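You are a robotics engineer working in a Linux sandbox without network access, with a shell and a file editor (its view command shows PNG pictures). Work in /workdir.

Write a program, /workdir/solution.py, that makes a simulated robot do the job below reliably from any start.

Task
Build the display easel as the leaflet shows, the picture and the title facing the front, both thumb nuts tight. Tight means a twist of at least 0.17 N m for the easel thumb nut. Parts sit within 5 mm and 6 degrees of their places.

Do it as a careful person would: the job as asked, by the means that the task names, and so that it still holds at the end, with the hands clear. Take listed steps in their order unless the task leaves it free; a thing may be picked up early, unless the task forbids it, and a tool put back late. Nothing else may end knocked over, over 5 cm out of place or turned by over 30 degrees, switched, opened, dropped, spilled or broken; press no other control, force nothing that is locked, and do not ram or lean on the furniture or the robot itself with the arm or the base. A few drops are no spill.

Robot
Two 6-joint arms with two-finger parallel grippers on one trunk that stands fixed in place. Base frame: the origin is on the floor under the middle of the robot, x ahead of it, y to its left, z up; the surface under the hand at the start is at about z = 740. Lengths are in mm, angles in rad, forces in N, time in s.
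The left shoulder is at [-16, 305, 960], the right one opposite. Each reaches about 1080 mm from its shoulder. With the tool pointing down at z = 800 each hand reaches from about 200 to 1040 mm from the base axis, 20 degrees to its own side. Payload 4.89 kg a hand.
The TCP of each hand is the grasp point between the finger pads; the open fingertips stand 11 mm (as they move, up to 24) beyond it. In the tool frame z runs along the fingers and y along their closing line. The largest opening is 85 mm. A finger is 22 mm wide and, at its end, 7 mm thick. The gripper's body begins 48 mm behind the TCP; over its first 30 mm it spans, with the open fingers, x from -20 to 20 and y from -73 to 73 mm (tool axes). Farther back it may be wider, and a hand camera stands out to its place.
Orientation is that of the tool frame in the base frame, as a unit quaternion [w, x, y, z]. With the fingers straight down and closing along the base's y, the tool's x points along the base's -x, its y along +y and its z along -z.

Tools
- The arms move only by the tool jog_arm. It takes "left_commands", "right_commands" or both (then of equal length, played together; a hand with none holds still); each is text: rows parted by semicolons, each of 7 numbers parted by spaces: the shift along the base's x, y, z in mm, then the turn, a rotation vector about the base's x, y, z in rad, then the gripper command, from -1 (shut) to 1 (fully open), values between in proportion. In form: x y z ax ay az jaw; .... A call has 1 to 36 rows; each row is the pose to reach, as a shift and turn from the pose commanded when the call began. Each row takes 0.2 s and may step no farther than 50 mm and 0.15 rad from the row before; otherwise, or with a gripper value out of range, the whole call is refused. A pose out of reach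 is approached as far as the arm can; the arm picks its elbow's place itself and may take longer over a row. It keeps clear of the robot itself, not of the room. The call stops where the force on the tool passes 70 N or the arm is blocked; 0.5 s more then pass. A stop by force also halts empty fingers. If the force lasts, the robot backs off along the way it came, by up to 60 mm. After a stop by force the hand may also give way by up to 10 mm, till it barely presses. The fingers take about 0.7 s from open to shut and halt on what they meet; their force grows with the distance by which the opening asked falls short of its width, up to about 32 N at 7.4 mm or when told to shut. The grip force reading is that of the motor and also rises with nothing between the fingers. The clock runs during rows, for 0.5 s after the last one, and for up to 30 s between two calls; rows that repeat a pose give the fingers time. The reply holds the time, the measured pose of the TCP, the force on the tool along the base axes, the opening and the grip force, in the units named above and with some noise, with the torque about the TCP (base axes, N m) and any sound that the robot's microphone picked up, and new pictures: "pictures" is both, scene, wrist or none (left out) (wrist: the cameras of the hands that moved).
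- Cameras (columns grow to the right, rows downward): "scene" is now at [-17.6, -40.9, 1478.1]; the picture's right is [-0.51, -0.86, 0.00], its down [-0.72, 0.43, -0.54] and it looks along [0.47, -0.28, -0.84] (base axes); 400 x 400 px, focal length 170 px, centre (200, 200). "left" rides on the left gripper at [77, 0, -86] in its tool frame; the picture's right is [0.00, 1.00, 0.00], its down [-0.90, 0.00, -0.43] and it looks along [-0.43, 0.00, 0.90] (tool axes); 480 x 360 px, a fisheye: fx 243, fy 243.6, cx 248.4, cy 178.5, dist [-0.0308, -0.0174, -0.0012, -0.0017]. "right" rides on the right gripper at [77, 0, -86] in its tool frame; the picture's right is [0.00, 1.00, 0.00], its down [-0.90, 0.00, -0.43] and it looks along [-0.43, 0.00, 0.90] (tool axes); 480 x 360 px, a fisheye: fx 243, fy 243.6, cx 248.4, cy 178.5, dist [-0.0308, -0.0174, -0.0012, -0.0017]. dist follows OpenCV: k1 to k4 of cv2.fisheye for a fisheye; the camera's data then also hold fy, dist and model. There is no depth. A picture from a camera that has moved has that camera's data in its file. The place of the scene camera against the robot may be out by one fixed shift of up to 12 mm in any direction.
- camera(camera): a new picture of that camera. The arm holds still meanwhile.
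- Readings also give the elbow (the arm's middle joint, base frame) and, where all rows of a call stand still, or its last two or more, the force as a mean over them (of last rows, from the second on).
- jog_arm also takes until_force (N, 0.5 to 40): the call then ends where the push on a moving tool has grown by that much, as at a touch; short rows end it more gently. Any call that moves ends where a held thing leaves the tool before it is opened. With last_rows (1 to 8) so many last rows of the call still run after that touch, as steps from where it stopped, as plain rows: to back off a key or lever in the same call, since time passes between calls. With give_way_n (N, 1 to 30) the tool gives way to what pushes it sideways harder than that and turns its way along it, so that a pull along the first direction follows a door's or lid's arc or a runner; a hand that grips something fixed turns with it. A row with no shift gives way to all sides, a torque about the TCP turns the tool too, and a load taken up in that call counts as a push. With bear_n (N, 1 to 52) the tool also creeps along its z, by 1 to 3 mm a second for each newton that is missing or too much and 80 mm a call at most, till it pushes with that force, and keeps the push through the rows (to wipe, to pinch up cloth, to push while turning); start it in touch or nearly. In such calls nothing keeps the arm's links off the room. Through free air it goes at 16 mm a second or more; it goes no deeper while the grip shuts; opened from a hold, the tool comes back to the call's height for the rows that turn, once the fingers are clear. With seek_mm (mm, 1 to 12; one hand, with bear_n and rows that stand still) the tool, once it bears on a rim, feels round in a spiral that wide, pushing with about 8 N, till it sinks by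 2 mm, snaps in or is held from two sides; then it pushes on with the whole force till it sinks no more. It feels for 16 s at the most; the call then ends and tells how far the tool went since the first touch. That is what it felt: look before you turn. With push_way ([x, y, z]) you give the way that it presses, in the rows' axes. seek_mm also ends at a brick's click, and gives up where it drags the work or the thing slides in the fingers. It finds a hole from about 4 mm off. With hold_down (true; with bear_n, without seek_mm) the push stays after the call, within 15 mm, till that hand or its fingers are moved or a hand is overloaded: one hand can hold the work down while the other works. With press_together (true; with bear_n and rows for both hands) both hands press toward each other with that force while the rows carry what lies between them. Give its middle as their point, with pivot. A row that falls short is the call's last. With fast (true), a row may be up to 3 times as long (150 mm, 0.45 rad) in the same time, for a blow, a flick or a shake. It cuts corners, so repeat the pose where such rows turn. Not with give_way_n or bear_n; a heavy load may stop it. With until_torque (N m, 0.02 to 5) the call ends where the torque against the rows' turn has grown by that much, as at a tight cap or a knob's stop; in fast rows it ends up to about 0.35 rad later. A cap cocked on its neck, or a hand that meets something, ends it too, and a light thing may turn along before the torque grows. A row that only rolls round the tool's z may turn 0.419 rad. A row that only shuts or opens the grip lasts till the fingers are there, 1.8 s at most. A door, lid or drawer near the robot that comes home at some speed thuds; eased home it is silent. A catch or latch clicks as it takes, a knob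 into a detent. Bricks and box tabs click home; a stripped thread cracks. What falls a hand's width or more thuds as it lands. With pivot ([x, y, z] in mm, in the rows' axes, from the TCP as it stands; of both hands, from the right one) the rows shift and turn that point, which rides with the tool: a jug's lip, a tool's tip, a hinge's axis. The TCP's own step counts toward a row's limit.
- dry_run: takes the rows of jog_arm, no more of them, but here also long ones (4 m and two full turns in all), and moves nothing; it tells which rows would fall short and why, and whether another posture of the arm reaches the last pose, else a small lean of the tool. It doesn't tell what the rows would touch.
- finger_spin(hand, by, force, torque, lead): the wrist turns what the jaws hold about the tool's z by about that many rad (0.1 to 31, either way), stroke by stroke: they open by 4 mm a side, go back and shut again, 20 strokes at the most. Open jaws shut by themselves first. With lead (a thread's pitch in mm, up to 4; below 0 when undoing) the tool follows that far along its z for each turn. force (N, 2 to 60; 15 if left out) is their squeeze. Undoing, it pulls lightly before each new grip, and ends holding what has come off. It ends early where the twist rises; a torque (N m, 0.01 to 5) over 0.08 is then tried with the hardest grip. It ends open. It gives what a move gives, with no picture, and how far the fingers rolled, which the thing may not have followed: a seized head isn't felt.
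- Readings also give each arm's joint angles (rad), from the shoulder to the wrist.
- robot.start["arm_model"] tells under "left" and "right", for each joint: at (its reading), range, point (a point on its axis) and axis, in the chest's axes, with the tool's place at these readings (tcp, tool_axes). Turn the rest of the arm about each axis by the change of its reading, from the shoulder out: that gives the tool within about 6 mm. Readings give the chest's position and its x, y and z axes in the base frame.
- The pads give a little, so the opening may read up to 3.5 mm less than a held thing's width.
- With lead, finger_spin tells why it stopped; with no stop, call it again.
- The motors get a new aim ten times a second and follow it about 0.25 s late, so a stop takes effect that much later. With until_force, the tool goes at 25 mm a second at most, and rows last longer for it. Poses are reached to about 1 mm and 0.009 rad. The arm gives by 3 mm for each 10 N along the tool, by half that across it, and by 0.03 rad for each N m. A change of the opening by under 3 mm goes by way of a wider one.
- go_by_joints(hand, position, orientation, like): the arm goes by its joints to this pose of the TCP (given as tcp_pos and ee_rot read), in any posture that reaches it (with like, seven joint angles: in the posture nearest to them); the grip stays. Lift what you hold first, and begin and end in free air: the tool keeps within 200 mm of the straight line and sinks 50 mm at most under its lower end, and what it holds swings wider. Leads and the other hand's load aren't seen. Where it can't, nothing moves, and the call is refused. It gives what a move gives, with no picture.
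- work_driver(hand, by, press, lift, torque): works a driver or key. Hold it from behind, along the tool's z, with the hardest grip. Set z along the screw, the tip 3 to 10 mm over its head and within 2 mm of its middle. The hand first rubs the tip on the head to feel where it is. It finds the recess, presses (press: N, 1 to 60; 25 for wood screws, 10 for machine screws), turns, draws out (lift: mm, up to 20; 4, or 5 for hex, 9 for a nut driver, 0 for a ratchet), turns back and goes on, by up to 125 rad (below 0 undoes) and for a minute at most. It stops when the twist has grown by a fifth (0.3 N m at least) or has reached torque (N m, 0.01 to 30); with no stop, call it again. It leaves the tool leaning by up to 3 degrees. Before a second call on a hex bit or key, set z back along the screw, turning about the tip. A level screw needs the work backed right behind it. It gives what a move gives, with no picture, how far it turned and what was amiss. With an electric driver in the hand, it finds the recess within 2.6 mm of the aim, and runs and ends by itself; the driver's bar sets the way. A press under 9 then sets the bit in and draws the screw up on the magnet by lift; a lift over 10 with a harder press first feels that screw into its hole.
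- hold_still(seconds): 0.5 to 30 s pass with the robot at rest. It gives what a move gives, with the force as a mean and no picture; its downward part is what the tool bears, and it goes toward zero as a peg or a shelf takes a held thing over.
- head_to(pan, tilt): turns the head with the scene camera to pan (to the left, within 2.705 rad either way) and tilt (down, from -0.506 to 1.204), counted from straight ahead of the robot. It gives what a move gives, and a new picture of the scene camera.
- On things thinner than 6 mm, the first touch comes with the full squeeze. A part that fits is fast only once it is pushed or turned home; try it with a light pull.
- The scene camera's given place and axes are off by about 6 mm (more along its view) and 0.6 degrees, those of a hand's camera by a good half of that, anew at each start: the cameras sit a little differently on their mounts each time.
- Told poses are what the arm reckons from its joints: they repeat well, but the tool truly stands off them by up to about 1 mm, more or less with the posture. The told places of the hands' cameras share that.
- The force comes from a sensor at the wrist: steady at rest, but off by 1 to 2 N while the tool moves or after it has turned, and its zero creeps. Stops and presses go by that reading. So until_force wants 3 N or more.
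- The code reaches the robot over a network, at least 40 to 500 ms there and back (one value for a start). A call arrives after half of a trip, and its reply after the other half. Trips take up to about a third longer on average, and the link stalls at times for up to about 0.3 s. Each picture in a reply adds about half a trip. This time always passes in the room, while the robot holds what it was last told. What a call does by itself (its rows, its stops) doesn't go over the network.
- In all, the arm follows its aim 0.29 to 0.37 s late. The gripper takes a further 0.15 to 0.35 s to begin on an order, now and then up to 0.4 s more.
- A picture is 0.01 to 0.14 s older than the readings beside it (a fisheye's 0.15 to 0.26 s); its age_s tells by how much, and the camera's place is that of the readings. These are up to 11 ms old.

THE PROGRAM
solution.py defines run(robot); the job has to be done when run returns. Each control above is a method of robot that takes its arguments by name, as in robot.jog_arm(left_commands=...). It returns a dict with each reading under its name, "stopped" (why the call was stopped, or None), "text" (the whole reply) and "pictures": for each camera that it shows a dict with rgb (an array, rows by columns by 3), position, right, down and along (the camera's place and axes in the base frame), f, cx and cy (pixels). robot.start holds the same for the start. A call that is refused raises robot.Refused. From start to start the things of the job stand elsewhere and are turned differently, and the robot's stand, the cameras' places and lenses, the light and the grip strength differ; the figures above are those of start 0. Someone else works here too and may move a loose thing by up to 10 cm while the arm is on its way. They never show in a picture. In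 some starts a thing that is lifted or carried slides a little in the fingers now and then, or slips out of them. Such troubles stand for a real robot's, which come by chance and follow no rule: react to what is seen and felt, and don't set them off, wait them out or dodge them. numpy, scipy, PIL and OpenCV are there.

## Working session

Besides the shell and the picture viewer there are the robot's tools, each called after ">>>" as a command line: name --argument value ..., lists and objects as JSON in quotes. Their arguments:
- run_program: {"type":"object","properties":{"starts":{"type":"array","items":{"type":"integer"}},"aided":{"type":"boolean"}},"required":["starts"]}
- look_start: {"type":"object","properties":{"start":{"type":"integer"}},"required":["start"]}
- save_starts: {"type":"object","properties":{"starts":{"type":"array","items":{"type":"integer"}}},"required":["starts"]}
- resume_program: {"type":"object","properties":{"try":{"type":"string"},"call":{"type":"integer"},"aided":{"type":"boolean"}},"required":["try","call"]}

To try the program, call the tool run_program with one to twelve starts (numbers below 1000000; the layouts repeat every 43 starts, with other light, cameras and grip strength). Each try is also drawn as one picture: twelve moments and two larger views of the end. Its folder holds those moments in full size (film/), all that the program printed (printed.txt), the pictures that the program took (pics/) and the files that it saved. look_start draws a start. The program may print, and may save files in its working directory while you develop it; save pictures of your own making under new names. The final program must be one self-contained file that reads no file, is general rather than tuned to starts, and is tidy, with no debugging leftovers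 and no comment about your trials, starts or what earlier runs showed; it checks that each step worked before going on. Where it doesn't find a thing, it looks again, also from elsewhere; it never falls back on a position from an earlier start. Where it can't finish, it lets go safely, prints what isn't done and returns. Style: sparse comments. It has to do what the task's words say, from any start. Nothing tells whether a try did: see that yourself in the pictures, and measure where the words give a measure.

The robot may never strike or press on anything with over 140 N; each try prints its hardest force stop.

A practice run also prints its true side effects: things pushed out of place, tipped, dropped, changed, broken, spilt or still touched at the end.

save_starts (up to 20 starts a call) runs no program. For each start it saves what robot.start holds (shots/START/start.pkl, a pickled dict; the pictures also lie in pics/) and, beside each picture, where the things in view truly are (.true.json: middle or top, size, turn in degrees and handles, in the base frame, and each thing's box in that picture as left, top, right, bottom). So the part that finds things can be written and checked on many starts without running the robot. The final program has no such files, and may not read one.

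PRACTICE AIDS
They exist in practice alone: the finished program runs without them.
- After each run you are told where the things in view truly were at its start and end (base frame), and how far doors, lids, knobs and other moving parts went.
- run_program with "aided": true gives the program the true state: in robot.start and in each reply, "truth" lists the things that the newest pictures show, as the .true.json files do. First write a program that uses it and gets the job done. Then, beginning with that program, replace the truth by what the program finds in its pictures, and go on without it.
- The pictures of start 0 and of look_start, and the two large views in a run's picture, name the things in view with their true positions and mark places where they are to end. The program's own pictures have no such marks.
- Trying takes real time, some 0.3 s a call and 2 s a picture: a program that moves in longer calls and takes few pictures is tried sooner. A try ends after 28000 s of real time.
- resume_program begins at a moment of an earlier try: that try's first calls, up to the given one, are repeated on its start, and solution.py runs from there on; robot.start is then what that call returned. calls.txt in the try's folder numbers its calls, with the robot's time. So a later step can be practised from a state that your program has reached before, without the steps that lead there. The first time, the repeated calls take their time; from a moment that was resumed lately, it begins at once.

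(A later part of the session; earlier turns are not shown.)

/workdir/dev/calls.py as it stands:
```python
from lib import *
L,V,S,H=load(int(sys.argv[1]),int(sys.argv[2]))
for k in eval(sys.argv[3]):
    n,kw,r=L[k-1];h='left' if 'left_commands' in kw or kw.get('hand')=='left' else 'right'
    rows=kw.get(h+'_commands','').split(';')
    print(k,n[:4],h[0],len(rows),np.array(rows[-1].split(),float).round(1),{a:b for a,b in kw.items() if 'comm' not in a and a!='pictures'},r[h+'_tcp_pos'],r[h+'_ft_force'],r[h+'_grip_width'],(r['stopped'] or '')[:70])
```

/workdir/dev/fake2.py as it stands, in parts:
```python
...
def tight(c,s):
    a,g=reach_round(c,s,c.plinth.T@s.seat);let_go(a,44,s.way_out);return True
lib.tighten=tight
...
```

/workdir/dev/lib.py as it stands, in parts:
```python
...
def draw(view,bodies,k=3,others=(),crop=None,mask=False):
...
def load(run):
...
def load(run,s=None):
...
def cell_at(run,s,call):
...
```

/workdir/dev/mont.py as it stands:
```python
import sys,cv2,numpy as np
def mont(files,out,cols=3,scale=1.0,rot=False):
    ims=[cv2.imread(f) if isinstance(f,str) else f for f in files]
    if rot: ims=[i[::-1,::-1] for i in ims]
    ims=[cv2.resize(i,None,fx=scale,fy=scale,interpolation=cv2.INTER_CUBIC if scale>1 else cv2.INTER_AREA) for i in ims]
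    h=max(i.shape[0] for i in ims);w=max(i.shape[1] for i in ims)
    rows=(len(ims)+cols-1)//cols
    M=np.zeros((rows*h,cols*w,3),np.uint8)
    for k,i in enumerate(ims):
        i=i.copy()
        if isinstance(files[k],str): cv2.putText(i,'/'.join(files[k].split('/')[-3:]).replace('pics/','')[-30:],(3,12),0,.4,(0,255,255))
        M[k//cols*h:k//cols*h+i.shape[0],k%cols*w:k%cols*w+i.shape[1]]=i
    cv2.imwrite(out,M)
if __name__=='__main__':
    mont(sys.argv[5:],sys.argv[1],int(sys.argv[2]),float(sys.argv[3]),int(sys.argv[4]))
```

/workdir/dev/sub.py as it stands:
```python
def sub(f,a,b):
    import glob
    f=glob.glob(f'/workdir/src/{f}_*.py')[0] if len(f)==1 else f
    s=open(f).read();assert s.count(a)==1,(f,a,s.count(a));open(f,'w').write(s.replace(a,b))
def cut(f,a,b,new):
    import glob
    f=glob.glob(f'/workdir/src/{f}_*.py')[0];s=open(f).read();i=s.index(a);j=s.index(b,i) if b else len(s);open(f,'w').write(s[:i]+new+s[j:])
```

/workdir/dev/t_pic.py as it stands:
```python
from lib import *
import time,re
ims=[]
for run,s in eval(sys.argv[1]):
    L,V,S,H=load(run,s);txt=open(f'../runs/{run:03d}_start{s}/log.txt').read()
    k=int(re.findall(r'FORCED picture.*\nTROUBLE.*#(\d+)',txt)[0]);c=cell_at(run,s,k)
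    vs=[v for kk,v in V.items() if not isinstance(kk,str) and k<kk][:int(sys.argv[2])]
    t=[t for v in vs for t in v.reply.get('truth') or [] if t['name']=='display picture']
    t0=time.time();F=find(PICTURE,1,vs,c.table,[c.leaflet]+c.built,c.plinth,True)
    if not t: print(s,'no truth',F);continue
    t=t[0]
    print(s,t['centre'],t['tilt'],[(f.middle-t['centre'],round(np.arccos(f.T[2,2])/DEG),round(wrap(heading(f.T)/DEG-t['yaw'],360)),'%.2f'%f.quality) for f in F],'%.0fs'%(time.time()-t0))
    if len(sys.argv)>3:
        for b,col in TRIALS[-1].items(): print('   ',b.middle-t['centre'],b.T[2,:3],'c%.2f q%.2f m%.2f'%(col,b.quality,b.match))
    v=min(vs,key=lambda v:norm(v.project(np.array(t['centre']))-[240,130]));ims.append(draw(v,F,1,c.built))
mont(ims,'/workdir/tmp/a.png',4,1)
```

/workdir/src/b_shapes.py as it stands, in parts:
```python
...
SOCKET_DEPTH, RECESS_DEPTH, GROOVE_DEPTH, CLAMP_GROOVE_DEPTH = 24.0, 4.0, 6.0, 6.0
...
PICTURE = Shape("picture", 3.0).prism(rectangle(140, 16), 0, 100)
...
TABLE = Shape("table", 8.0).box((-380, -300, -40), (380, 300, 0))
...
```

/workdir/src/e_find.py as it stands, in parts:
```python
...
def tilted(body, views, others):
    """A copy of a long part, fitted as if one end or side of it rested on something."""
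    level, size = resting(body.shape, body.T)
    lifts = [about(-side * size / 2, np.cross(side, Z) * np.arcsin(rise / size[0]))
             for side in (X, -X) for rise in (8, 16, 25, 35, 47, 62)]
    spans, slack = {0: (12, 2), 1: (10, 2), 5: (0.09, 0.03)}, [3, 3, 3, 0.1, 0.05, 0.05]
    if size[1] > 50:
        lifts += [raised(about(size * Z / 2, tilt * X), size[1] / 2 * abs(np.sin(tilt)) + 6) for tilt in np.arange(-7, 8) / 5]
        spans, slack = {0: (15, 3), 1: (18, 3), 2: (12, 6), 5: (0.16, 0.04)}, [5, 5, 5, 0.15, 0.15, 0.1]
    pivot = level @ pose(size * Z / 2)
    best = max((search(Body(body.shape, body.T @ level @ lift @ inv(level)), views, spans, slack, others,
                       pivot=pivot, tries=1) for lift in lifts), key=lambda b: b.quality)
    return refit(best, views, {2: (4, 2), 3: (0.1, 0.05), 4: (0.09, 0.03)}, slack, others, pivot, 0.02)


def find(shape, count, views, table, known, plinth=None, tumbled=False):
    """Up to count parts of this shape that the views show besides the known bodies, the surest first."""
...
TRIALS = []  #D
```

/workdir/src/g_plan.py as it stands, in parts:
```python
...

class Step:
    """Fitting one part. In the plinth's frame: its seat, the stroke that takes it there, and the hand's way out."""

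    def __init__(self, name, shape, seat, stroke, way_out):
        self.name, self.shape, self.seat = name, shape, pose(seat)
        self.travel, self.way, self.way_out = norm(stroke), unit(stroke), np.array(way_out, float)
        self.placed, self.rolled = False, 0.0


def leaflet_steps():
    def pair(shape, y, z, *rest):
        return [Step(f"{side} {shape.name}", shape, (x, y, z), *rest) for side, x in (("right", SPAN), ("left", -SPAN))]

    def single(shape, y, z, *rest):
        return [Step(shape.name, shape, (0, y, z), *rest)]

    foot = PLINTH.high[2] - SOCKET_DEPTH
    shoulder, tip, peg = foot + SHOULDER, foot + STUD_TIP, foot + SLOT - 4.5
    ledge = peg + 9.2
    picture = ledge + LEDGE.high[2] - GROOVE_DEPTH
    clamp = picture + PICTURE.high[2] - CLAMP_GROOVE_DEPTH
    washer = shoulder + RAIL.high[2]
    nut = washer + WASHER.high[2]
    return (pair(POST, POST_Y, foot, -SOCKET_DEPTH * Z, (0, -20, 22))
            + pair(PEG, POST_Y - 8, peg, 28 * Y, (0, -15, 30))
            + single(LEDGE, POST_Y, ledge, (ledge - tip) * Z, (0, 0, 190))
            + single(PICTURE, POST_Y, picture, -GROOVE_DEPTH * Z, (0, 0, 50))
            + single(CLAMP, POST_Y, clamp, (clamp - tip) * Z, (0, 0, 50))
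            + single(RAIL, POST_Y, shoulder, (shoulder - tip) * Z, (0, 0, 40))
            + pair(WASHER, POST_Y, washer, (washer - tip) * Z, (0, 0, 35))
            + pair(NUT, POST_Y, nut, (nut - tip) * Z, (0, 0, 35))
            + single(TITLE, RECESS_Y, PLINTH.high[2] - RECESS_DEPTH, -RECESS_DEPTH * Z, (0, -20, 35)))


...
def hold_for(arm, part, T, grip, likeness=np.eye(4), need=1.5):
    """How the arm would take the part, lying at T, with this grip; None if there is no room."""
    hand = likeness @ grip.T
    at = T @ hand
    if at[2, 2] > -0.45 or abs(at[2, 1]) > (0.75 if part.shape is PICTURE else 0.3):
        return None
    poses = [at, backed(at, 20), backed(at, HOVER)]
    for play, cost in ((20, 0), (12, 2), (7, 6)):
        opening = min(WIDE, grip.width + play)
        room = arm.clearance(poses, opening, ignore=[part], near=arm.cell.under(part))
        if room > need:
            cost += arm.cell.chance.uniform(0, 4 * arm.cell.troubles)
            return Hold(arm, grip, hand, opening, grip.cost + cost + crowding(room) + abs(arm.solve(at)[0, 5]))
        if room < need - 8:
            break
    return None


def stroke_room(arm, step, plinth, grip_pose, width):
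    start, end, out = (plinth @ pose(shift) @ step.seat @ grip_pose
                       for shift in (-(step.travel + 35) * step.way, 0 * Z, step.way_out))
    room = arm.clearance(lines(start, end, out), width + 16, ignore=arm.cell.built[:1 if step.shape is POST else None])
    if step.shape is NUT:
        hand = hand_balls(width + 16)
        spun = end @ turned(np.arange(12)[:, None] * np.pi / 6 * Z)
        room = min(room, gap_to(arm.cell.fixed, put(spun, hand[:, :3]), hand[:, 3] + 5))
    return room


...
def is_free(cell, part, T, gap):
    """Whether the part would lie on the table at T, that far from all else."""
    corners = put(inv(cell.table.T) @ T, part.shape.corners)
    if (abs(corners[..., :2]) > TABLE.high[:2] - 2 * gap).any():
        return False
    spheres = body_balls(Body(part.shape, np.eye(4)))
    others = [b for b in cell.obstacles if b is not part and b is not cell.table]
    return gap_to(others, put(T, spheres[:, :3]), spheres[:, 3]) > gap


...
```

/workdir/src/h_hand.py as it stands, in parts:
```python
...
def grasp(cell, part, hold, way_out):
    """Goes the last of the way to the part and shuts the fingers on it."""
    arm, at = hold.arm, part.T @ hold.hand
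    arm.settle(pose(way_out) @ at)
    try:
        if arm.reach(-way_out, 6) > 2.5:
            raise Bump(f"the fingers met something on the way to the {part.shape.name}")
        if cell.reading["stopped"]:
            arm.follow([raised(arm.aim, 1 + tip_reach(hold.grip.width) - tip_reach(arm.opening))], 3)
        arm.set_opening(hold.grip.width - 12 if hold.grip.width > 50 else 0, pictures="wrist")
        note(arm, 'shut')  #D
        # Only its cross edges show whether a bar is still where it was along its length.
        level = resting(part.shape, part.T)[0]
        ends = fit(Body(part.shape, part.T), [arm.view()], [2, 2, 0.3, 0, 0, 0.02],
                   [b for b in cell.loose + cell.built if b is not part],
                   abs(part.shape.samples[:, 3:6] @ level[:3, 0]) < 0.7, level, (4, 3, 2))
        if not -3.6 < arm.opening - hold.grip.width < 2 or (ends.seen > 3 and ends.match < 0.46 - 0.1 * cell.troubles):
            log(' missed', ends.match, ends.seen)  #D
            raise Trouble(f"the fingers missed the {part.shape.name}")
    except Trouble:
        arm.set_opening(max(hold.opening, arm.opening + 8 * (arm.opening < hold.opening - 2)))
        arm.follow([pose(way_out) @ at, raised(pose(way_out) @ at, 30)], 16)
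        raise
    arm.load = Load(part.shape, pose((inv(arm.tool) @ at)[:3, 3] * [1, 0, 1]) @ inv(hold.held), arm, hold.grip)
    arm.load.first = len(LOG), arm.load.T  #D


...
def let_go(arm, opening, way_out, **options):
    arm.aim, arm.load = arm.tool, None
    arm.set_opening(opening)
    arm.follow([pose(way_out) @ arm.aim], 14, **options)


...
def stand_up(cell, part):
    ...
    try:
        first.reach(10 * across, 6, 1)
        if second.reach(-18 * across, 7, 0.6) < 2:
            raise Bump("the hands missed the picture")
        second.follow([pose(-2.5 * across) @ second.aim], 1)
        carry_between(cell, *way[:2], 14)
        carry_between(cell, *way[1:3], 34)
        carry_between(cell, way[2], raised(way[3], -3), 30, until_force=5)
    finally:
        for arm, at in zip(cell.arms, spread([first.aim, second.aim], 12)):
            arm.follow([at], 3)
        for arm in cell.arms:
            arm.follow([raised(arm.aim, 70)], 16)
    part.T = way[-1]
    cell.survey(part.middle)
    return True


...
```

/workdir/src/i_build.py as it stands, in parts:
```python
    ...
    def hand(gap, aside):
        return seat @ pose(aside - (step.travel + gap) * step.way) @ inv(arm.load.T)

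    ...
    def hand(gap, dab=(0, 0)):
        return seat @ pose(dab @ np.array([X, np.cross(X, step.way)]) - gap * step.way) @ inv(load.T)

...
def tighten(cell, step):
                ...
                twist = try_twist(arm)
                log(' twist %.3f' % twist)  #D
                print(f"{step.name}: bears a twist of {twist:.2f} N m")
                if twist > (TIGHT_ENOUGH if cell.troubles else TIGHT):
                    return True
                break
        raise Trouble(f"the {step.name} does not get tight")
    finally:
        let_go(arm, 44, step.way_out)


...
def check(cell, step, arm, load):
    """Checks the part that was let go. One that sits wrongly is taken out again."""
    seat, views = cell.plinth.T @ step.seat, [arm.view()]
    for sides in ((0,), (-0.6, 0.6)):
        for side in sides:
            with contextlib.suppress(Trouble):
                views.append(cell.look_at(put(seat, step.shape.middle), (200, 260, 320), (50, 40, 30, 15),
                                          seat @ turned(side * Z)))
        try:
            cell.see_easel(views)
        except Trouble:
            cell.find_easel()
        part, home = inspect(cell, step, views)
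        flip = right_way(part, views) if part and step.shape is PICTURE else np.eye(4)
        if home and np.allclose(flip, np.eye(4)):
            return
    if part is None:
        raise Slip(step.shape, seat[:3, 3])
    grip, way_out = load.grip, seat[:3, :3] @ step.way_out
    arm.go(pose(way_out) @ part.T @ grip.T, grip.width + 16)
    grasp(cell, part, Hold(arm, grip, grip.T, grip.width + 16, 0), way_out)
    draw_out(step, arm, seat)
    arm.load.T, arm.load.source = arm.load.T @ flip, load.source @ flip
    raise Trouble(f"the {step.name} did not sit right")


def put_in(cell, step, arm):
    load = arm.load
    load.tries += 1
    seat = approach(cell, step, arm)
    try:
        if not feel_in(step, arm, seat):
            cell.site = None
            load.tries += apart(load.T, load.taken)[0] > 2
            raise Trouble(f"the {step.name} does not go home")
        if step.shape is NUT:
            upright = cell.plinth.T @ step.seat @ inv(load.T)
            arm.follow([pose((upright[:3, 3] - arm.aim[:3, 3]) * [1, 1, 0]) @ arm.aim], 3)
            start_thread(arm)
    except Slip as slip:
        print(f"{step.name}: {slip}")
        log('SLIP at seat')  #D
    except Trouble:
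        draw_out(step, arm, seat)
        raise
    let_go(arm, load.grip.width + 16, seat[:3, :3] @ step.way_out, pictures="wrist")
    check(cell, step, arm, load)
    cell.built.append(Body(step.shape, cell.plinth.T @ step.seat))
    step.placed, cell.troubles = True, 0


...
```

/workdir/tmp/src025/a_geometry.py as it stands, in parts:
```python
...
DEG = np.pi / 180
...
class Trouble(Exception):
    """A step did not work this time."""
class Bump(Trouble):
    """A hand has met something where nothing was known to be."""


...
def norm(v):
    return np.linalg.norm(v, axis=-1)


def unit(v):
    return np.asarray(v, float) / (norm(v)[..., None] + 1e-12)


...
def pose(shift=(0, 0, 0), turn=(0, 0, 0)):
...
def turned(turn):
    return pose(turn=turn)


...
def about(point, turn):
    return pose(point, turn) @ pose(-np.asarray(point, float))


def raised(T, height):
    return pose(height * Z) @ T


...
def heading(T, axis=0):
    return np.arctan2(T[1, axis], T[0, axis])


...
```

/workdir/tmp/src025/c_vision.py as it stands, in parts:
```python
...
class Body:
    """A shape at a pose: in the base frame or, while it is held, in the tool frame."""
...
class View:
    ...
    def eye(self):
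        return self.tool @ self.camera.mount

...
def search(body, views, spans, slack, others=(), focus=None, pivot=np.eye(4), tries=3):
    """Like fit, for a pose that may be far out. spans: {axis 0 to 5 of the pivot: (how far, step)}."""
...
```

View /workdir/tmp/a.png

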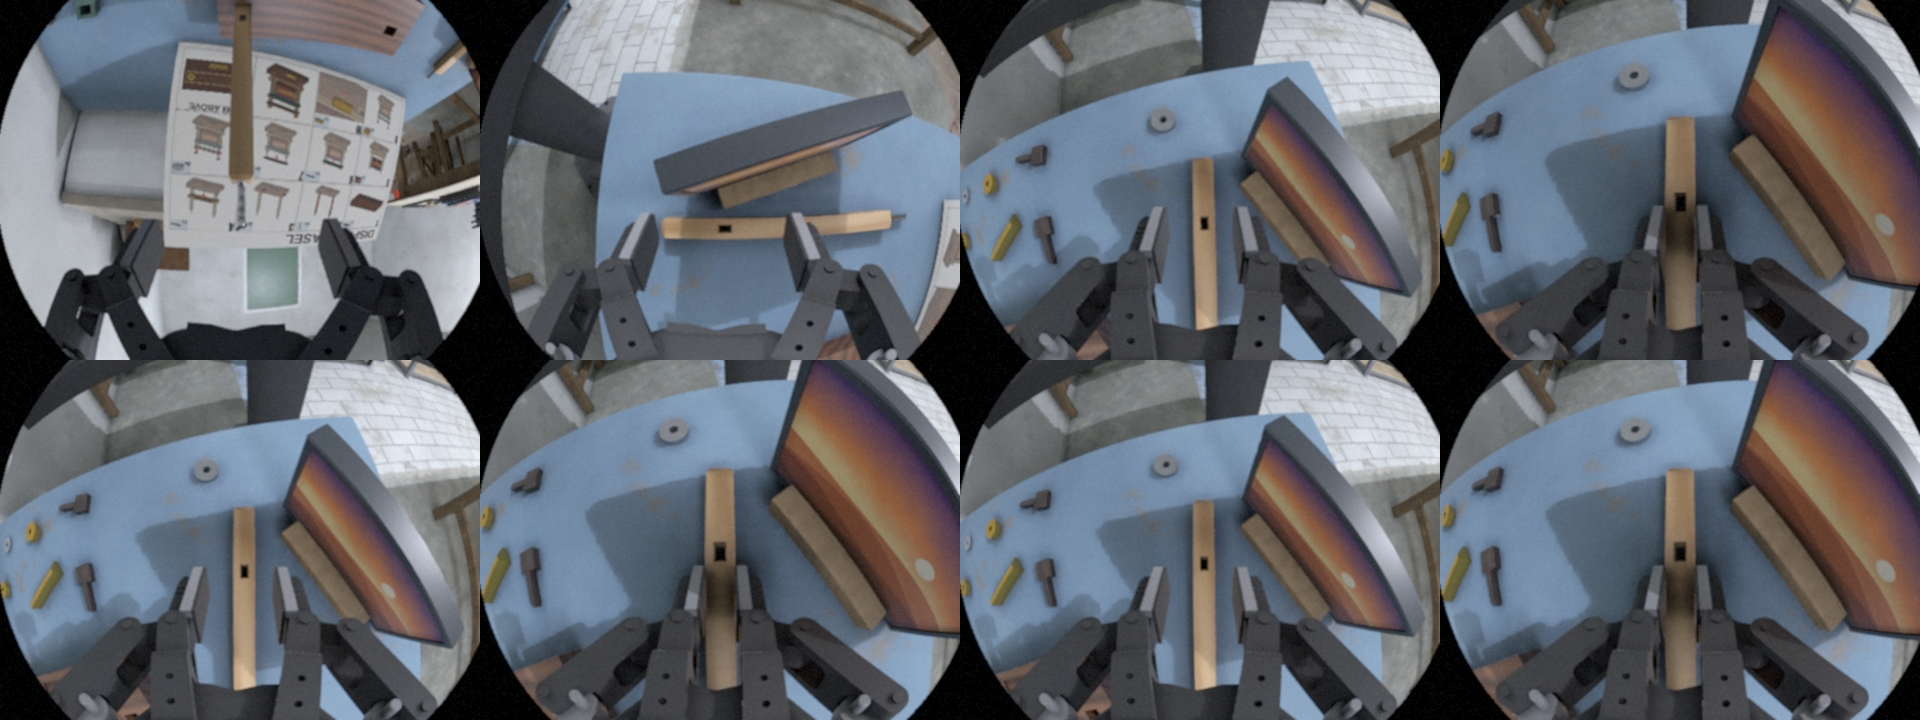

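```bash
cd /workdir; sed -n 5,43p runs/027_start2/log.txt | cut -c1-150; cat dev/why.py
```

```text
confirm #8 plinth [ 0.2  0.2 -0.1] 0.92 331 q 0.82/173 0.63/108 true[-0.2  0.4  1.2] y0 t0
== -1 small parts call 8 t 42.8
== 0 right post call 8 t 42.8
confirm #9 post [-0.5 -0.1  0.1] 1.00 166 q 0.97/126 0.83/80 true[ 0.3 -0.2 -0.1] y-0 t90
 shut #12 r [ 576.9 -182.2  767.2] w 16.0 F [-0.2, -0.4, -0.2] M [0.05, 0.04, -0.04]
 STOP #14 r [ 618.6 -214.3  895.7] w 0.0 F [-0.7, 0.8, 0.3] M [-0.09, -0.07, -0.01] heard: thud stopped in row 9 (right hand): the held thing left the
TROUBLE the post slipped out of the fingers #15
fallen post [ 580.4 -162.9  747.9] [-1.  0. -0.] 0.79 true[-0.1 -0.2 -2.4] y74 t90
fallen post [ 589.3 -137.9  748. ] [-0. -1.  0.] 0.75 true[0.1 0.  0.7] y-0 t90
stock (15, 'MISS', ['post'], 'FALSE', [('post', array([ 580.4, -162.9,  747.9]))])
fallen post [ 578.5 -162.9  746.8] [-1. -0. -0.] 0.80 true[-1.2 -0.1 -0.5] y55 t90
fallen post [ 590.  -138.   746.9] [ 0. -1. -0.] 0.80 true[ 0.  -1.1 -0. ] y-0 t90
stock (15, 'MISS', ['post'], 'FALSE', [('post', array([ 578.5, -162.9,  746.8]))])
confirm #27 plinth [ 0.3  0.2 -0. ] 0.92 332 q 0.84/178 0.64/114 true[-0.2  0.1  1.2] y0 t0
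rearrange post right slide [ -0.  -25.    1.2] [ 0. -0.  0.]
confirm #28 post [0.6 0.1 0.1] 0.92 230 q 0.89/167 0.82/105 true[-1.  -0.3 -1.1] y53 t90
 touch #30 r [ 563.8 -166.6  774.2] w 70.0 F [-0.5, 0.4, 0.7] M [-0.06, 0.02, 0.0] stopped in row 9 (right hand): touch
 slid #31 r [ 563.2 -190.3  774.3] w 70.4 F [-0.3, 2.8, 5.4] M [0.03, 0.03, -0.03]
confirm #34 post [-1.6  0.6  0.1] 1.00 156 q 0.98/106 0.89/95 true[0.1 0.3 0. ] y7 t90
 shut #38 r [ 572.6 -187.4  767.6] w 16.0 F [0.1, 0.5, 0.6] M [-0.07, -0.06, 0.05]
 plinth [-0.4  0.1 -0. ] -0.04 1.00 94 true[0.2 0.1 1.2] y0 t0
 plinth [-0.3  0.1 -0. ] -0.08 1.00 194 true[0.1 0.  1.2] y0 t0
 dab [0. 0.] miss [ 0.  -0.4] stop -0.5 -0.2 [ 0.3 -0.1 -0.2] True true[1.1 0.1 0.5] y0 t0
 plinth [ 1.5 -3.8  0. ] -1.97 0.88 234 true[0.7 0.5 1.2] y0 t0
 seen #48 [ 0.4 -0.4 -0.1] [-0.3  0.   0. ] max -0.1 0.64 223 true[-0.   0.7 -0.6] y0 t0
== 1 left post call 48 t 180.0
confirm #50 post [-0.4  0.1  0.1] 0.96 175 q 0.93/124 0.80/81 true[ 0.1 -1.   0.4] y-0 t90
 shut #54 l [ 576.2 -137.8  766.7] w 16.0 F [0.0, 0.4, -0.1] M [-0.06, 0.02, 0.0]
 missed 0.18181818180165288 11.0
TROUBLE the fingers missed the post #56
confirm #57 post [ 0.4 -0.   0.1] 0.96 174 q 0.93/124 0.81/85 true[ 0.1 -1.   0. ] y-0 t90
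 shut #60 l [ 576.3 -138.1  766.9] w 16.0 F [0.3, -0.4, 0.1] M [0.05, 0.04, -0.01]
 plinth [ 1.7 -0.1 -0. ] -0.39 0.69 102 true[ 0.6 -3.2  1.2] y-1 t0
 plinth [ 1.8 -1.   0. ] -1.04 0.90 218 true[ 0.5 -2.3  1.2] y-1 t0
 dab [0. 0.] miss [ 0.2 -0.1] stop 0.5 1.0 [ 0.1 -0.2  1. ] True true[ 0.2 -0.7 -0.6] y0 t0
 plinth [ 1.8 -0.7  0.2] -1.13 0.63 333 true[ 0.5 -2.7  1. ] y-1 t0
 seen #69 [ 0.5 -1.9  0.6] [-0.  0. -0.] max 0.6 0.84 335 true[ 0.2 -1.2 -0.7] y0 t0
== 2 right peg call 69 t 238.3
confirm #72 peg [ 1.   0.6 -0.1] 0.82 73 q 0.72/30 true[-0.5 -0.1  0.4] y0 t0
import sys
from fake2 import *
import fake2
k=int(sys.argv[1]);c=setup(k,sys.argv[2:])
def parts(a,T,op,load=None,ignore=()):
    q=a.solve(T);m,r=a.link_balls(q);out={}
    for b in a.cell.obstacles:
        if b in ignore: continue
        for n,g in (('link',gap_to([b],m[:,6:],r[6:]+12)),('hand',gap_to([b],put(T,hand_balls(op)[:,:3]),hand_balls(op)[:,3])),('fing',gap_to([b],put(T,finger_balls(op)[:,:3]),finger_balls(op)[:,3])))+((('load',gap_to([b],put(T,body_balls(load)[:,:3]),body_balls(load)[:,3])),) if load else ()):
            if g<14: out[n+':'+b.shape.name]=round(float(g))
    return q.round(2),put(inv(c.plinth.T),T[:3,3]).round(),'clr %.1f'%a.clearance(T,op,load=load),out
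_go=Arm.go;N=[0]
def go(a,T,opening=None,**k):
    try: return _go(a,T,opening,**k)
    except Trouble as e:
        print(e,a.opening,opening,a.load and a.load.shape.name,'\n from',*parts(a,a.tool,a.opening,a.load),'\n to',*parts(a,T,opening or a.opening,a.load),'\n other',*parts(a.other,a.other.tool,a.other.opening));N[0]+=1
        if N[0]>1: sys.exit()
        raise
Arm.go=go
if __name__=='__main__':
  for j in jobs_for(c): persist(c,*j)
```

```bash
cd /workdir/dev; python3 calls.py 27 2 'range(39,49)' | cut -c1-220; cat > a_.py <<'E'
from lib import *
L,V,S,H=load(27,2)
for k in range(38,50):
    t=[t for t in L[k-1][2].get('truth') or [] if 'plinth' in t['name']]
    if t: print(k,t[0]['centre'],t[0]['yaw'])
ks=[k for k in V if not isinstance(k,str) and 39<k<61];print(ks)
mont([draw(V[k],[],1) for k in ks][:8],'/workdir/tmp/a.png',4,1)
E
python3 a_.py
```

```text
39 jog_ r 8 [ 0.  0. 35. -0.  0. -0. -1.] {} [572.5, -187.5, 802.4] [0.0, 0.6, 0.0] 16.0 
40 jog_ r 13 [  78.  -134.9   70.1   -0.8   -0.7   -0.5   -1. ] {} [649.8, -322.5, 872.4] [2.1, 3.3, -2.0] 16.0 
41 jog_ r 12 [ 24.9 -95.   36.9  -0.3  -0.7  -0.4  -1. ] {} [675.4, -416.9, 909.4] [3.2, 4.2, -3.6] 16.0 
42 jog_ r 7 [ -0.    0.4 -14.1   0.   -0.   -0.   -1. ] {} [675.3, -416.9, 895.3] [3.2, 4.4, -3.5] 16.0 
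43 jog_ r 5 [ -0.   -0.  -10.3   0.    0.   -0.   -1. ] {} [675.3, -416.9, 885.2] [3.3, 4.6, -3.5] 16.0 
44 jog_ r 2 [ 0.1  1.1  2.4  0.  -0.   0.  -1. ] {} [675.1, -415.7, 887.5] [3.1, 4.4, -3.6] 16.0 
45 jog_ r 33 [ -0.    0.  -32.6   0.    0.   -0.   -1. ] {'until_force': 5} [675.3, -416.0, 859.7] [-0.2, -0.2, 1.1] 16.0 stopped in row 32 (right hand): the force on the tool changed by as mu
46 jog_ r 3 [ 0.   0.   0.  -0.  -0.   0.  -0.2] {} [675.3, -416.0, 859.8] [0.1, 0.0, 0.2] 31.6 
47 jog_ r 8 [-19.7  -3.4  22.   -0.   -0.    0.   -0.2] {} [656.1, -418.9, 881.8] [2.2, 0.2, -0.1] 32.0 
48 jog_ r 19 [-14.6 -22.  115.3   0.    0.    1.6   1. ] {} [640.5, -441.1, 996.6] [-2.8, -0.2, 4.5] 85.2 
38 [654.0, -350.0, 755.0] -80.0
39 [654.0, -350.0, 755.0] -80.0
40 [654.0, -350.0, 755.0] -80.0
41 [654.0, -350.0, 755.0] -80.0
42 [654.0, -350.0, 755.0] -80.0
43 [654.0, -350.0, 755.0] -80.0
44 [654.0, -350.0, 755.0] -80.0
45 [654.0, -350.0, 755.0] -80.0
46 [654.0, -350.0, 755.0] -80.0
47 [651.0, -353.0, 755.0] -82.0
48 [651.0, -353.0, 755.0] -82.0
49 [651.0, -353.0, 755.0] -82.0
[41, 42, 45, 47, 48, 50, 54, 57, 60]
```

View /workdir/tmp/a.png

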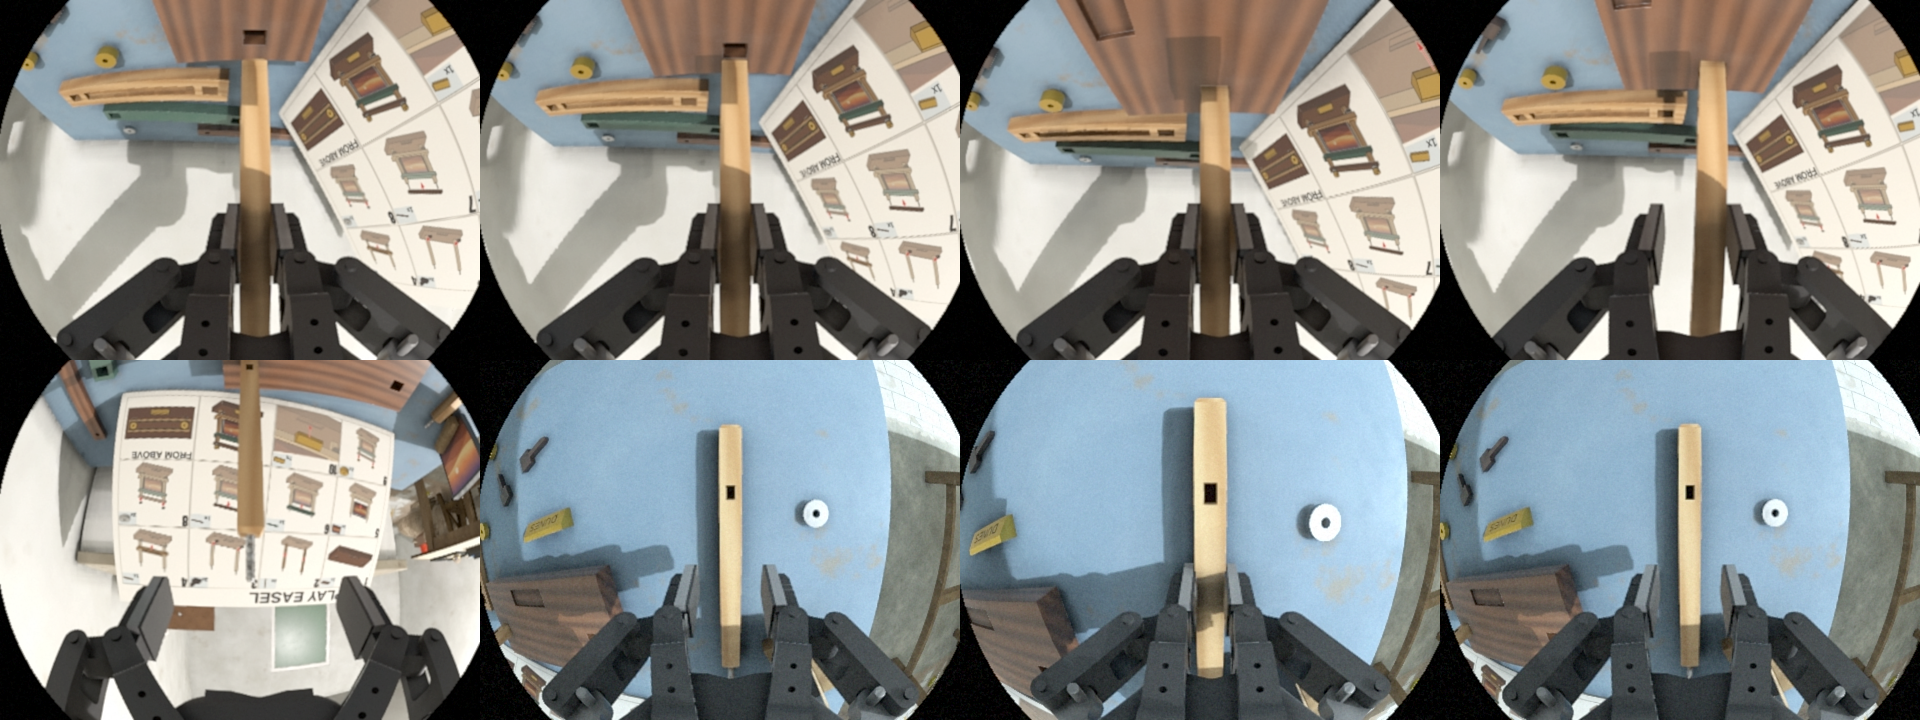

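```bash
cd /workdir/dev; cat > a_.py <<'E'
from sub import *
cut('g','class Step:','def leaflet_steps','''class Step:
    """Fitting one part: its seat and the stroke that takes it there, in the plinth's frame, and how the hand leaves."""

    def __init__(self, name, shape, seat, stroke, rise, retreat=0):
        self.name, self.shape, self.seat = name, shape, pose(seat)
        self.travel, self.way, self.rise, self.retreat = norm(stroke), unit(stroke), rise, retreat
        self.placed, self.rolled = False, 0.0

    def way_out(self, hand):
        return self.rise * Z + self.retreat * unit(hand[:3, 0] * [1, 1, 0])


''')
for a,b in (('(0, -20, 22))','22, 20)'),('(0, -15, 30))','30, 15)'),('(0, 0, 190))','190)'),('-GROOVE_DEPTH * Z, (0, 0, 50))','-GROOVE_DEPTH * Z, 50)'),('(clamp - tip) * Z, (0, 0, 50))','(clamp - tip) * Z, 50)'),('(0, 0, 40))','40)'),('(washer - tip) * Z, (0, 0, 35))','(washer - tip) * Z, 35)'),('(nut - tip) * Z, (0, 0, 35))','(nut - tip) * Z, 35)'),('(0, -20, 35)))','35, 20))')): sub('g',a,b)
sub('g','0 * Z, step.way_out))','0 * Z, step.way_out(grip_pose)))')
sub('g','(0.75 if part.shape is PICTURE else 0.3)','0.72')
sub('i','''    finally:
        let_go(arm, 44, step.way_out)''','''    finally:
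        let_go(arm, 44, step.way_out(arm.tool))''')
sub('i','''    let_go(arm, 44, step.way_out)
    raise''','''    let_go(arm, 44, step.way_out(arm.tool))
    raise''')
sub('i','load.grip, seat[:3, :3] @ step.way_out','load.grip, step.way_out(part.T @ load.grip.T)')
sub('i','seat[:3, :3] @ step.way_out, pictures','step.way_out(arm.tool), pictures')
sub('h','raise Trouble(f"the fingers missed','raise Bump(f"the fingers missed')
sub('a','A hand has met something where nothing was known to be.','What a hand felt does not agree with what was seen.')
sub('e','''        lifts += [raised(about(size * Z / 2, tilt * X), size[1] / 2 * abs(np.sin(tilt)) + 6) for tilt in np.arange(-7, 8) / 5]
''','''        tilts = [k / 5 * X for k in range(-7, 8)] + [k / 6 * Y for k in range(-5, 6) if k]
        lifts = [raised(about(size * Z / 2, tilt), 6 + abs(np.sin(tilt)) @ size[[1, 0, 2]] / 2) for tilt in tilts]
''')
sub('../dev/fake2.py','s.way_out)','s.way_out(a.tool))')
E
python3 a_.py; grep -n way_out ../src/*.py | cut -c1-150; python3 t_pic.py '[(27,s) for s in (17,0,11,27)]' 7 v
```

```text
../src/g_plan.py:48:    def way_out(self, hand):
../src/g_plan.py:114:                       for shift in (-(step.travel + 35) * step.way, 0 * Z, step.way_out(grip_pose)))
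../src/h_hand.py:57:def grasp(cell, part, hold, way_out):
../src/h_hand.py:60:    arm.settle(pose(way_out) @ at)
../src/h_hand.py:62:        if arm.reach(-way_out, 6) > 2.5:
../src/h_hand.py:78:        arm.follow([pose(way_out) @ at, raised(pose(way_out) @ at, 30)], 16)
../src/h_hand.py:96:def let_go(arm, opening, way_out, **options):
../src/h_hand.py:99:    arm.follow([pose(way_out) @ arm.aim], 14, **options)
../src/i_build.py:194:        let_go(arm, 44, step.way_out(arm.tool))
../src/i_build.py:214:    let_go(arm, 44, step.way_out(arm.tool))
../src/i_build.py:251:    grip, way_out = load.grip, step.way_out(part.T @ load.grip.T)
../src/i_build.py:252:    arm.go(pose(way_out) @ part.T @ grip.T, grip.width + 16)
../src/i_build.py:253:    grasp(cell, part, Hold(arm, grip, grip.T, grip.width + 16, 0), way_out)
../src/i_build.py:278:    let_go(arm, load.grip.width + 16, step.way_out(arm.tool), pictures="wrist")
17 [516.0, -437.0, 789.0] 90 [] 14s
    [ -50.33 -218.83    7.  ] [-0. -0.  1.] c0.26 q0.19 m0.20
    [ -50.7  -218.61    0.97] [-0. -0.  1.] c0.26 q0.20 m0.22
    [ 127.85 -213.22    7.12] [ 0. -0.  1.] c0.25 q0.23 m0.25
    [ 128.64 -219.5     1.19] [-0.  0.  1.] c0.25 q0.21 m0.23
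    [-159.03 -282.88    7.  ] [0. 0. 1.] c0.22 q0.00 m0.00
    [-159.83 -288.82    1.  ] [0. 0. 1.] c0.22 q0.00 m0.00
    [ 13.13 -25.42 -41.08] [ 0. -1. -0.] c0.41 q0.21 m0.26
    [137.23 407.88 -41.  ] [ 0. -1. -0.] c0.34 q0.08 m0.08
    [ -72.69 -189.56   20.99] [-1.  0. -0.] c0.28 q0.13 m0.14
    [ -72.69 -189.56   20.99] [-1. -0.  0.] c0.28 q0.13 m0.14
    [205.84 -76.66  21.05] [-1. -0.  0.] c0.25 q0.16 m0.21
    [209.05 -76.42  21.09] [-1.  0. -0.] c0.25 q0.17 m0.22
    [-146.92  507.94   20.99] [-1. -0. -0.] c0.24 q0.18 m0.21
    [-146.92  507.94   20.99] [-1.  0.  0.] c0.24 q0.18 m0.21
    [141.37 426.49 -11.72] [-0.03 -0.67 -0.74] c0.28 q0.16 m0.18
    [ 3.7  -5.9  -2.54] [ 0.01 -0.53 -0.85] c0.35 q0.30 m0.33
0 [233.0, -349.0, 748.0] 90 [(array([-0.92,  0.1 ,  0.54]), 90, 180, '0.64')] 13s
    [ 457.98 -213.7    47.99] [-0. -0.  1.] c0.29 q0.18 m0.23
    [ 464.64 -206.27   41.99] [-0. -0.  1.] c0.29 q0.20 m0.25
    [-14.36 304.96  48.  ] [0. 0. 1.] c0.28 q0.29 m0.32
    [-15.87 313.37  42.  ] [ 0. -0.  1.] c0.28 q0.29 m0.32
    [488.84 340.21  47.99] [0. 0. 1.] c0.24 q0.14 m0.17
    [493.67 341.36  42.03] [-0.  0.  1.] c0.24 q0.13 m0.16
    [-0.92  0.1   0.54] [ 0.  1. -0.] c0.69 q0.64 m0.69
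    [233.25 367.83  -0.  ] [ 0. -1. -0.] c0.34 q0.08 m0.08
    [-41.44 177.18  62.05] [-1.  0. -0.] c0.31 q0.49 m0.54
    [-41.44 177.18  62.05] [-1. -0.  0.] c0.31 q0.49 m0.54
    [ -6.84 296.72  61.99] [-1. -0. -0.] c0.28 q0.21 m0.19
    [ -6.84 296.72  61.99] [-1.  0.  0.] c0.28 q0.21 m0.19
    [ 426.34 -200.43   61.99] [-1. -0. -0.] c0.26 q0.18 m0.21
    [ 426.37 -194.08   61.99] [-1.  0. -0.] c0.26 q0.18 m0.23
    [241.78 383.03  31.07] [ 0.06 -0.7  -0.71] c0.28 q0.15 m0.16
    [-0.9   0.13  0.75] [ 0. -1.  0.] c0.63 q0.64 m0.68
11 [440.0, -103.0, 758.0] 102 [(array([-0.42, -1.14, -0.54]), 102, 0, '0.77')] 10s
    [  -9.48 -549.85   38.01] [-0.  0.  1.] c0.25 q0.27 m0.33
    [  30.77 -552.83   31.99] [-0.  0.  1.] c0.25 q0.24 m0.29
    [ 208.02 -550.25   37.97] [-0.  0.  1.] c0.21 q0.28 m0.33
    [ 201.72 -553.09   31.97] [-0.  0.  1.] c0.21 q0.27 m0.32
    [-0.95 -1.61 -9.59] [ 0. -1. -0.] c0.79 q0.53 m0.58
    [ 41.28  86.82 -10.02] [ 0. -1. -0.] c0.39 q0.10 m0.11
    [-58.27 -10.68  -9.77] [ 0. -1. -0.] c0.21 q0.30 m0.34
    [ 271.55 -424.89   51.95] [-1.  0. -0.] c0.25 q0.20 m0.22
    [ 271.55 -424.89   51.95] [-1. -0.  0.] c0.25 q0.20 m0.22
    [ -26.48 -533.14   52.  ] [-1.  0. -0.] c0.22 q0.22 m0.23
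    [ -26.48 -533.14   52.  ] [-1. -0.  0.] c0.22 q0.22 m0.23
    [314.56  75.92  51.99] [-1. -0.  0.] c0.20 q0.07 m0.10
    [314.56  75.92  51.99] [-1.  0. -0.] c0.20 q0.07 m0.10
    [45.78 89.47 24.43] [-0.12 -0.92 -0.36] c0.33 q0.16 m0.17
    [-0.42 -1.14 -0.54] [-0.    0.98 -0.21] c0.73 q0.77 m0.85
27 [549.0, 99.0, 763.0] 98 [(array([ 0.48, -0.84, -0.17]), 98, 0, '0.64')] 11s
    [ 280.38 -269.27   33.03] [ 0. -0.  1.] c0.26 q0.13 m0.16
    [ 280.57 -269.29   26.99] [-0. -0.  1.] c0.26 q0.12 m0.16
    [ 431.69 -110.49   32.94] [0. 0. 1.] c0.20 q0.09 m0.12
    [ 438.29 -107.99   26.96] [0. 0. 1.] c0.20 q0.11 m0.15
    [ -2.27   0.73 -14.88] [ 0. -1.  0.] c0.76 q0.29 m0.32
    [-168.3   173.59  -15.  ] [-0. -1. -0.] c0.33 q0.10 m0.12
    [-45.82  18.76 -14.92] [ 0. -1.  0.] c0.21 q0.16 m0.18
    [359.33   0.1   46.9 ] [-1.  0.  0.] c0.33 q0.10 m0.15
    [338.67 -12.19  47.05] [-1.  0. -0.] c0.33 q0.12 m0.13
    [-270.62  160.5    46.99] [-1.  0.  0.] c0.23 q0.08 m0.11
    [-272.26  168.54   46.99] [-1.  0. -0.] c0.23 q0.07 m0.10
    [ 249.62 -272.85   46.99] [-1. -0. -0.] c0.22 q0.10 m0.13
    [ 249.62 -272.85   46.99] [-1.  0.  0.] c0.22 q0.10 m0.13
    [-179.97  171.73   59.19] [-0.72 -0.67 -0.16] c0.27 q0.17 m0.19
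    [ 0.48 -0.84 -0.17] [ 0.12  0.98 -0.13] c0.70 q0.64 m0.71
```

View /workdir/tmp/a.png

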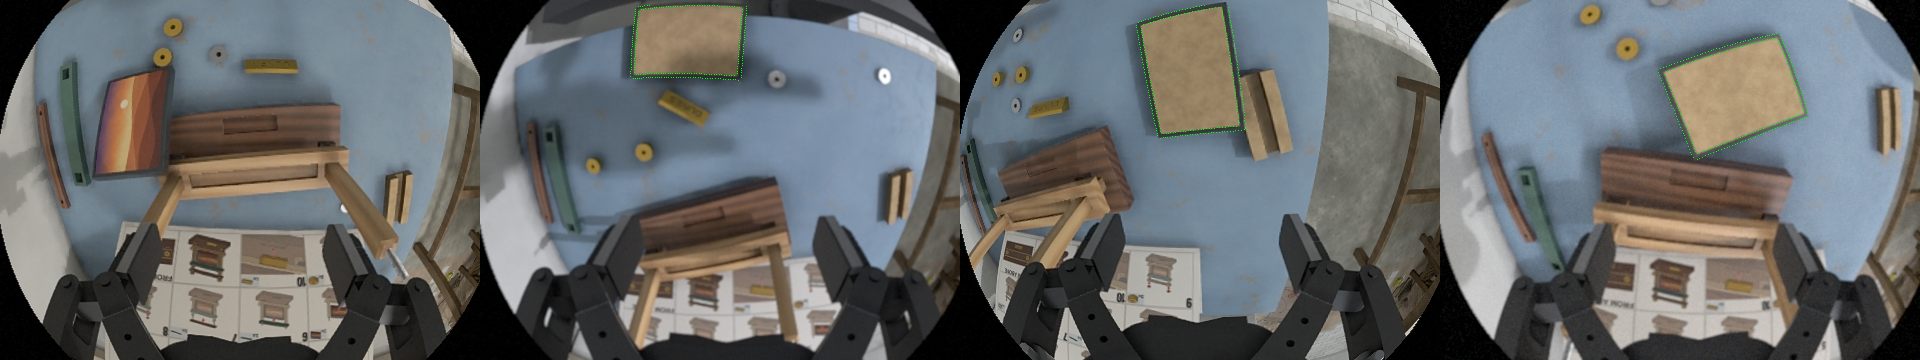

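```bash
cd /workdir/dev; cat > a_.py <<'E'
from sub import *
sub('e','{0: (15, 3), 1: (18, 3), 2: (12, 6), 5: (0.16, 0.04)}','{0: (28, 4), 1: (28, 4), 2: (8, 8), 5: (0.35, 0.05)}')
sub('e','6 + abs(np.sin(tilt))','4 + abs(np.sin(tilt))')
sub('g','if (abs(corners[..., :2]) > TABLE','if gap > 0 and (abs(corners[..., :2]) > TABLE')
E
python3 a_.py; /usr/bin/time -v python3 t_pic.py '[(27,s) for s in (17,0,2,11,27,12,16,24,32)]+[(26,s) for s in (100,101,104,106)]' 7 2>&1 | grep -E '^[0-9]|Maximum res|Error' || python3 t_pic.py '[(27,s) for s in (17,0,2,11,27,12,16,24,32)]+[(26,s) for s in (100,101,104,106)]' 7
```

```text
17 [516.0, -437.0, 789.0] 90 [] 22s
0 [233.0, -349.0, 748.0] 90 [(array([-0.92,  0.1 ,  0.54]), 90, 180, '0.64')] 19s
2 [570.0, -57.0, 758.0] 84 [(array([-0.32, -0.43, -0.22]), 84, 0, '0.70')] 13s
11 [440.0, -103.0, 758.0] 102 [(array([-0.42, -1.14, -0.54]), 102, 0, '0.77')] 17s
27 [549.0, 99.0, 763.0] 98 [(array([ 0.48, -0.84, -0.17]), 97, 0, '0.64')] 17s
12 [386.0, -137.0, 748.0] 90 [(array([-1.19,  0.4 , -0.51]), 90, -1, '0.72')] 2s
16 [359.0, -144.0, 748.0] 90 [(array([-0.85,  0.29, -0.02]), 90, 0, '0.74')] 2s
24 [475.0, -226.0, 790.0] 0 [(array([ 0.58, -1.16, -0.26]), 0, 0, '0.59')] 12s
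32 [515.0, -54.0, 748.0] 90 [(array([-1.29,  0.43,  0.64]), 90, 0, '0.75')] 2s
100 [694.0, -130.0, 761.0] 78 [(array([-0.1 , -0.38, -0.8 ]), 78, 0, '0.69')] 23s
101 [616.0, 126.0, 772.0] 82 [(array([ 0.09,  0.23, -0.66]), 82, 0, '0.66')] 20s
104 [509.0, 130.0, 764.0] 90 [(array([ 0.6 , -0.91, -1.83]), 92, 0, '0.64')] 28s
106 [535.0, -181.0, 772.0] 81 [(array([-1.07, -0.09,  0.59]), 81, 0, '0.72')] 30s
```

```bash
cd /workdir/dev; cat > a_.py <<'E'
from lib import *
L,V,S,H=load(27,17);k=119;c=cell_at(27,17,k)
vs=[v for kk,v in V.items() if not isinstance(kk,str) and k<kk][:7]
t=[t for v in vs for t in v.reply.get('truth') or [] if t['name']=='display picture'][0];print(t)
F=find(PICTURE,1,vs,c.table,[c.leaflet]+c.built,c.plinth,True)
B=[b for b in TRIALS[-1] if norm(b.middle-t['centre'])<70]
for b in B: print(b.middle-t['centre'],b.T[2,:3],b.quality,b.match,TRIALS[-1][b])
vs=sorted(vs,key=lambda v:norm(v.eye[:3,3]-t['centre']))[:5]
best=max((search(Body(PICTURE,pose(t['centre'],yaw*DEG*Z)@turned(a*Y)@turned(np.pi/2*X)@pose(-PICTURE.middle)),vs,{0:(4,2)},[5,5,5,.15,.15,.15],c.built,pivot=pose(PICTURE.middle)) for yaw in range(-180,180,5) for a in (.64,)),key=lambda b:b.quality)
print(best.middle,best.T[2,:3],heading(best.T)/DEG,best.quality,best.match)
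mont([draw(v,[b],1,c.built) for b in (B[-1],best) for v in vs[:4]],'/workdir/tmp/a.png',4,1)
E
python3 a_.py
```

```text
{'name': 'display picture', 'centre': [516.0, -437.0, 789.0], 'size': [140.0, 16.0, 100.0], 'yaw': -175.0, 'tilt': 90, 'foot_top_z': [740.0, 838.0]}
[ 13.13 -25.42 -41.08] [ 0. -1. -0.] 0.20828478041707055 0.2559205805146482 0.4096741
[-1.49  6.3  -0.58] [ 0.59 -0.79 -0.16] 0.4954599758234005 0.5514436707792789 0.3496741
[ 515.95 -437.31  787.81] [-0.61  0.8   0.01] -174.6023742708517 0.619209117359906 0.7797201409047699
```

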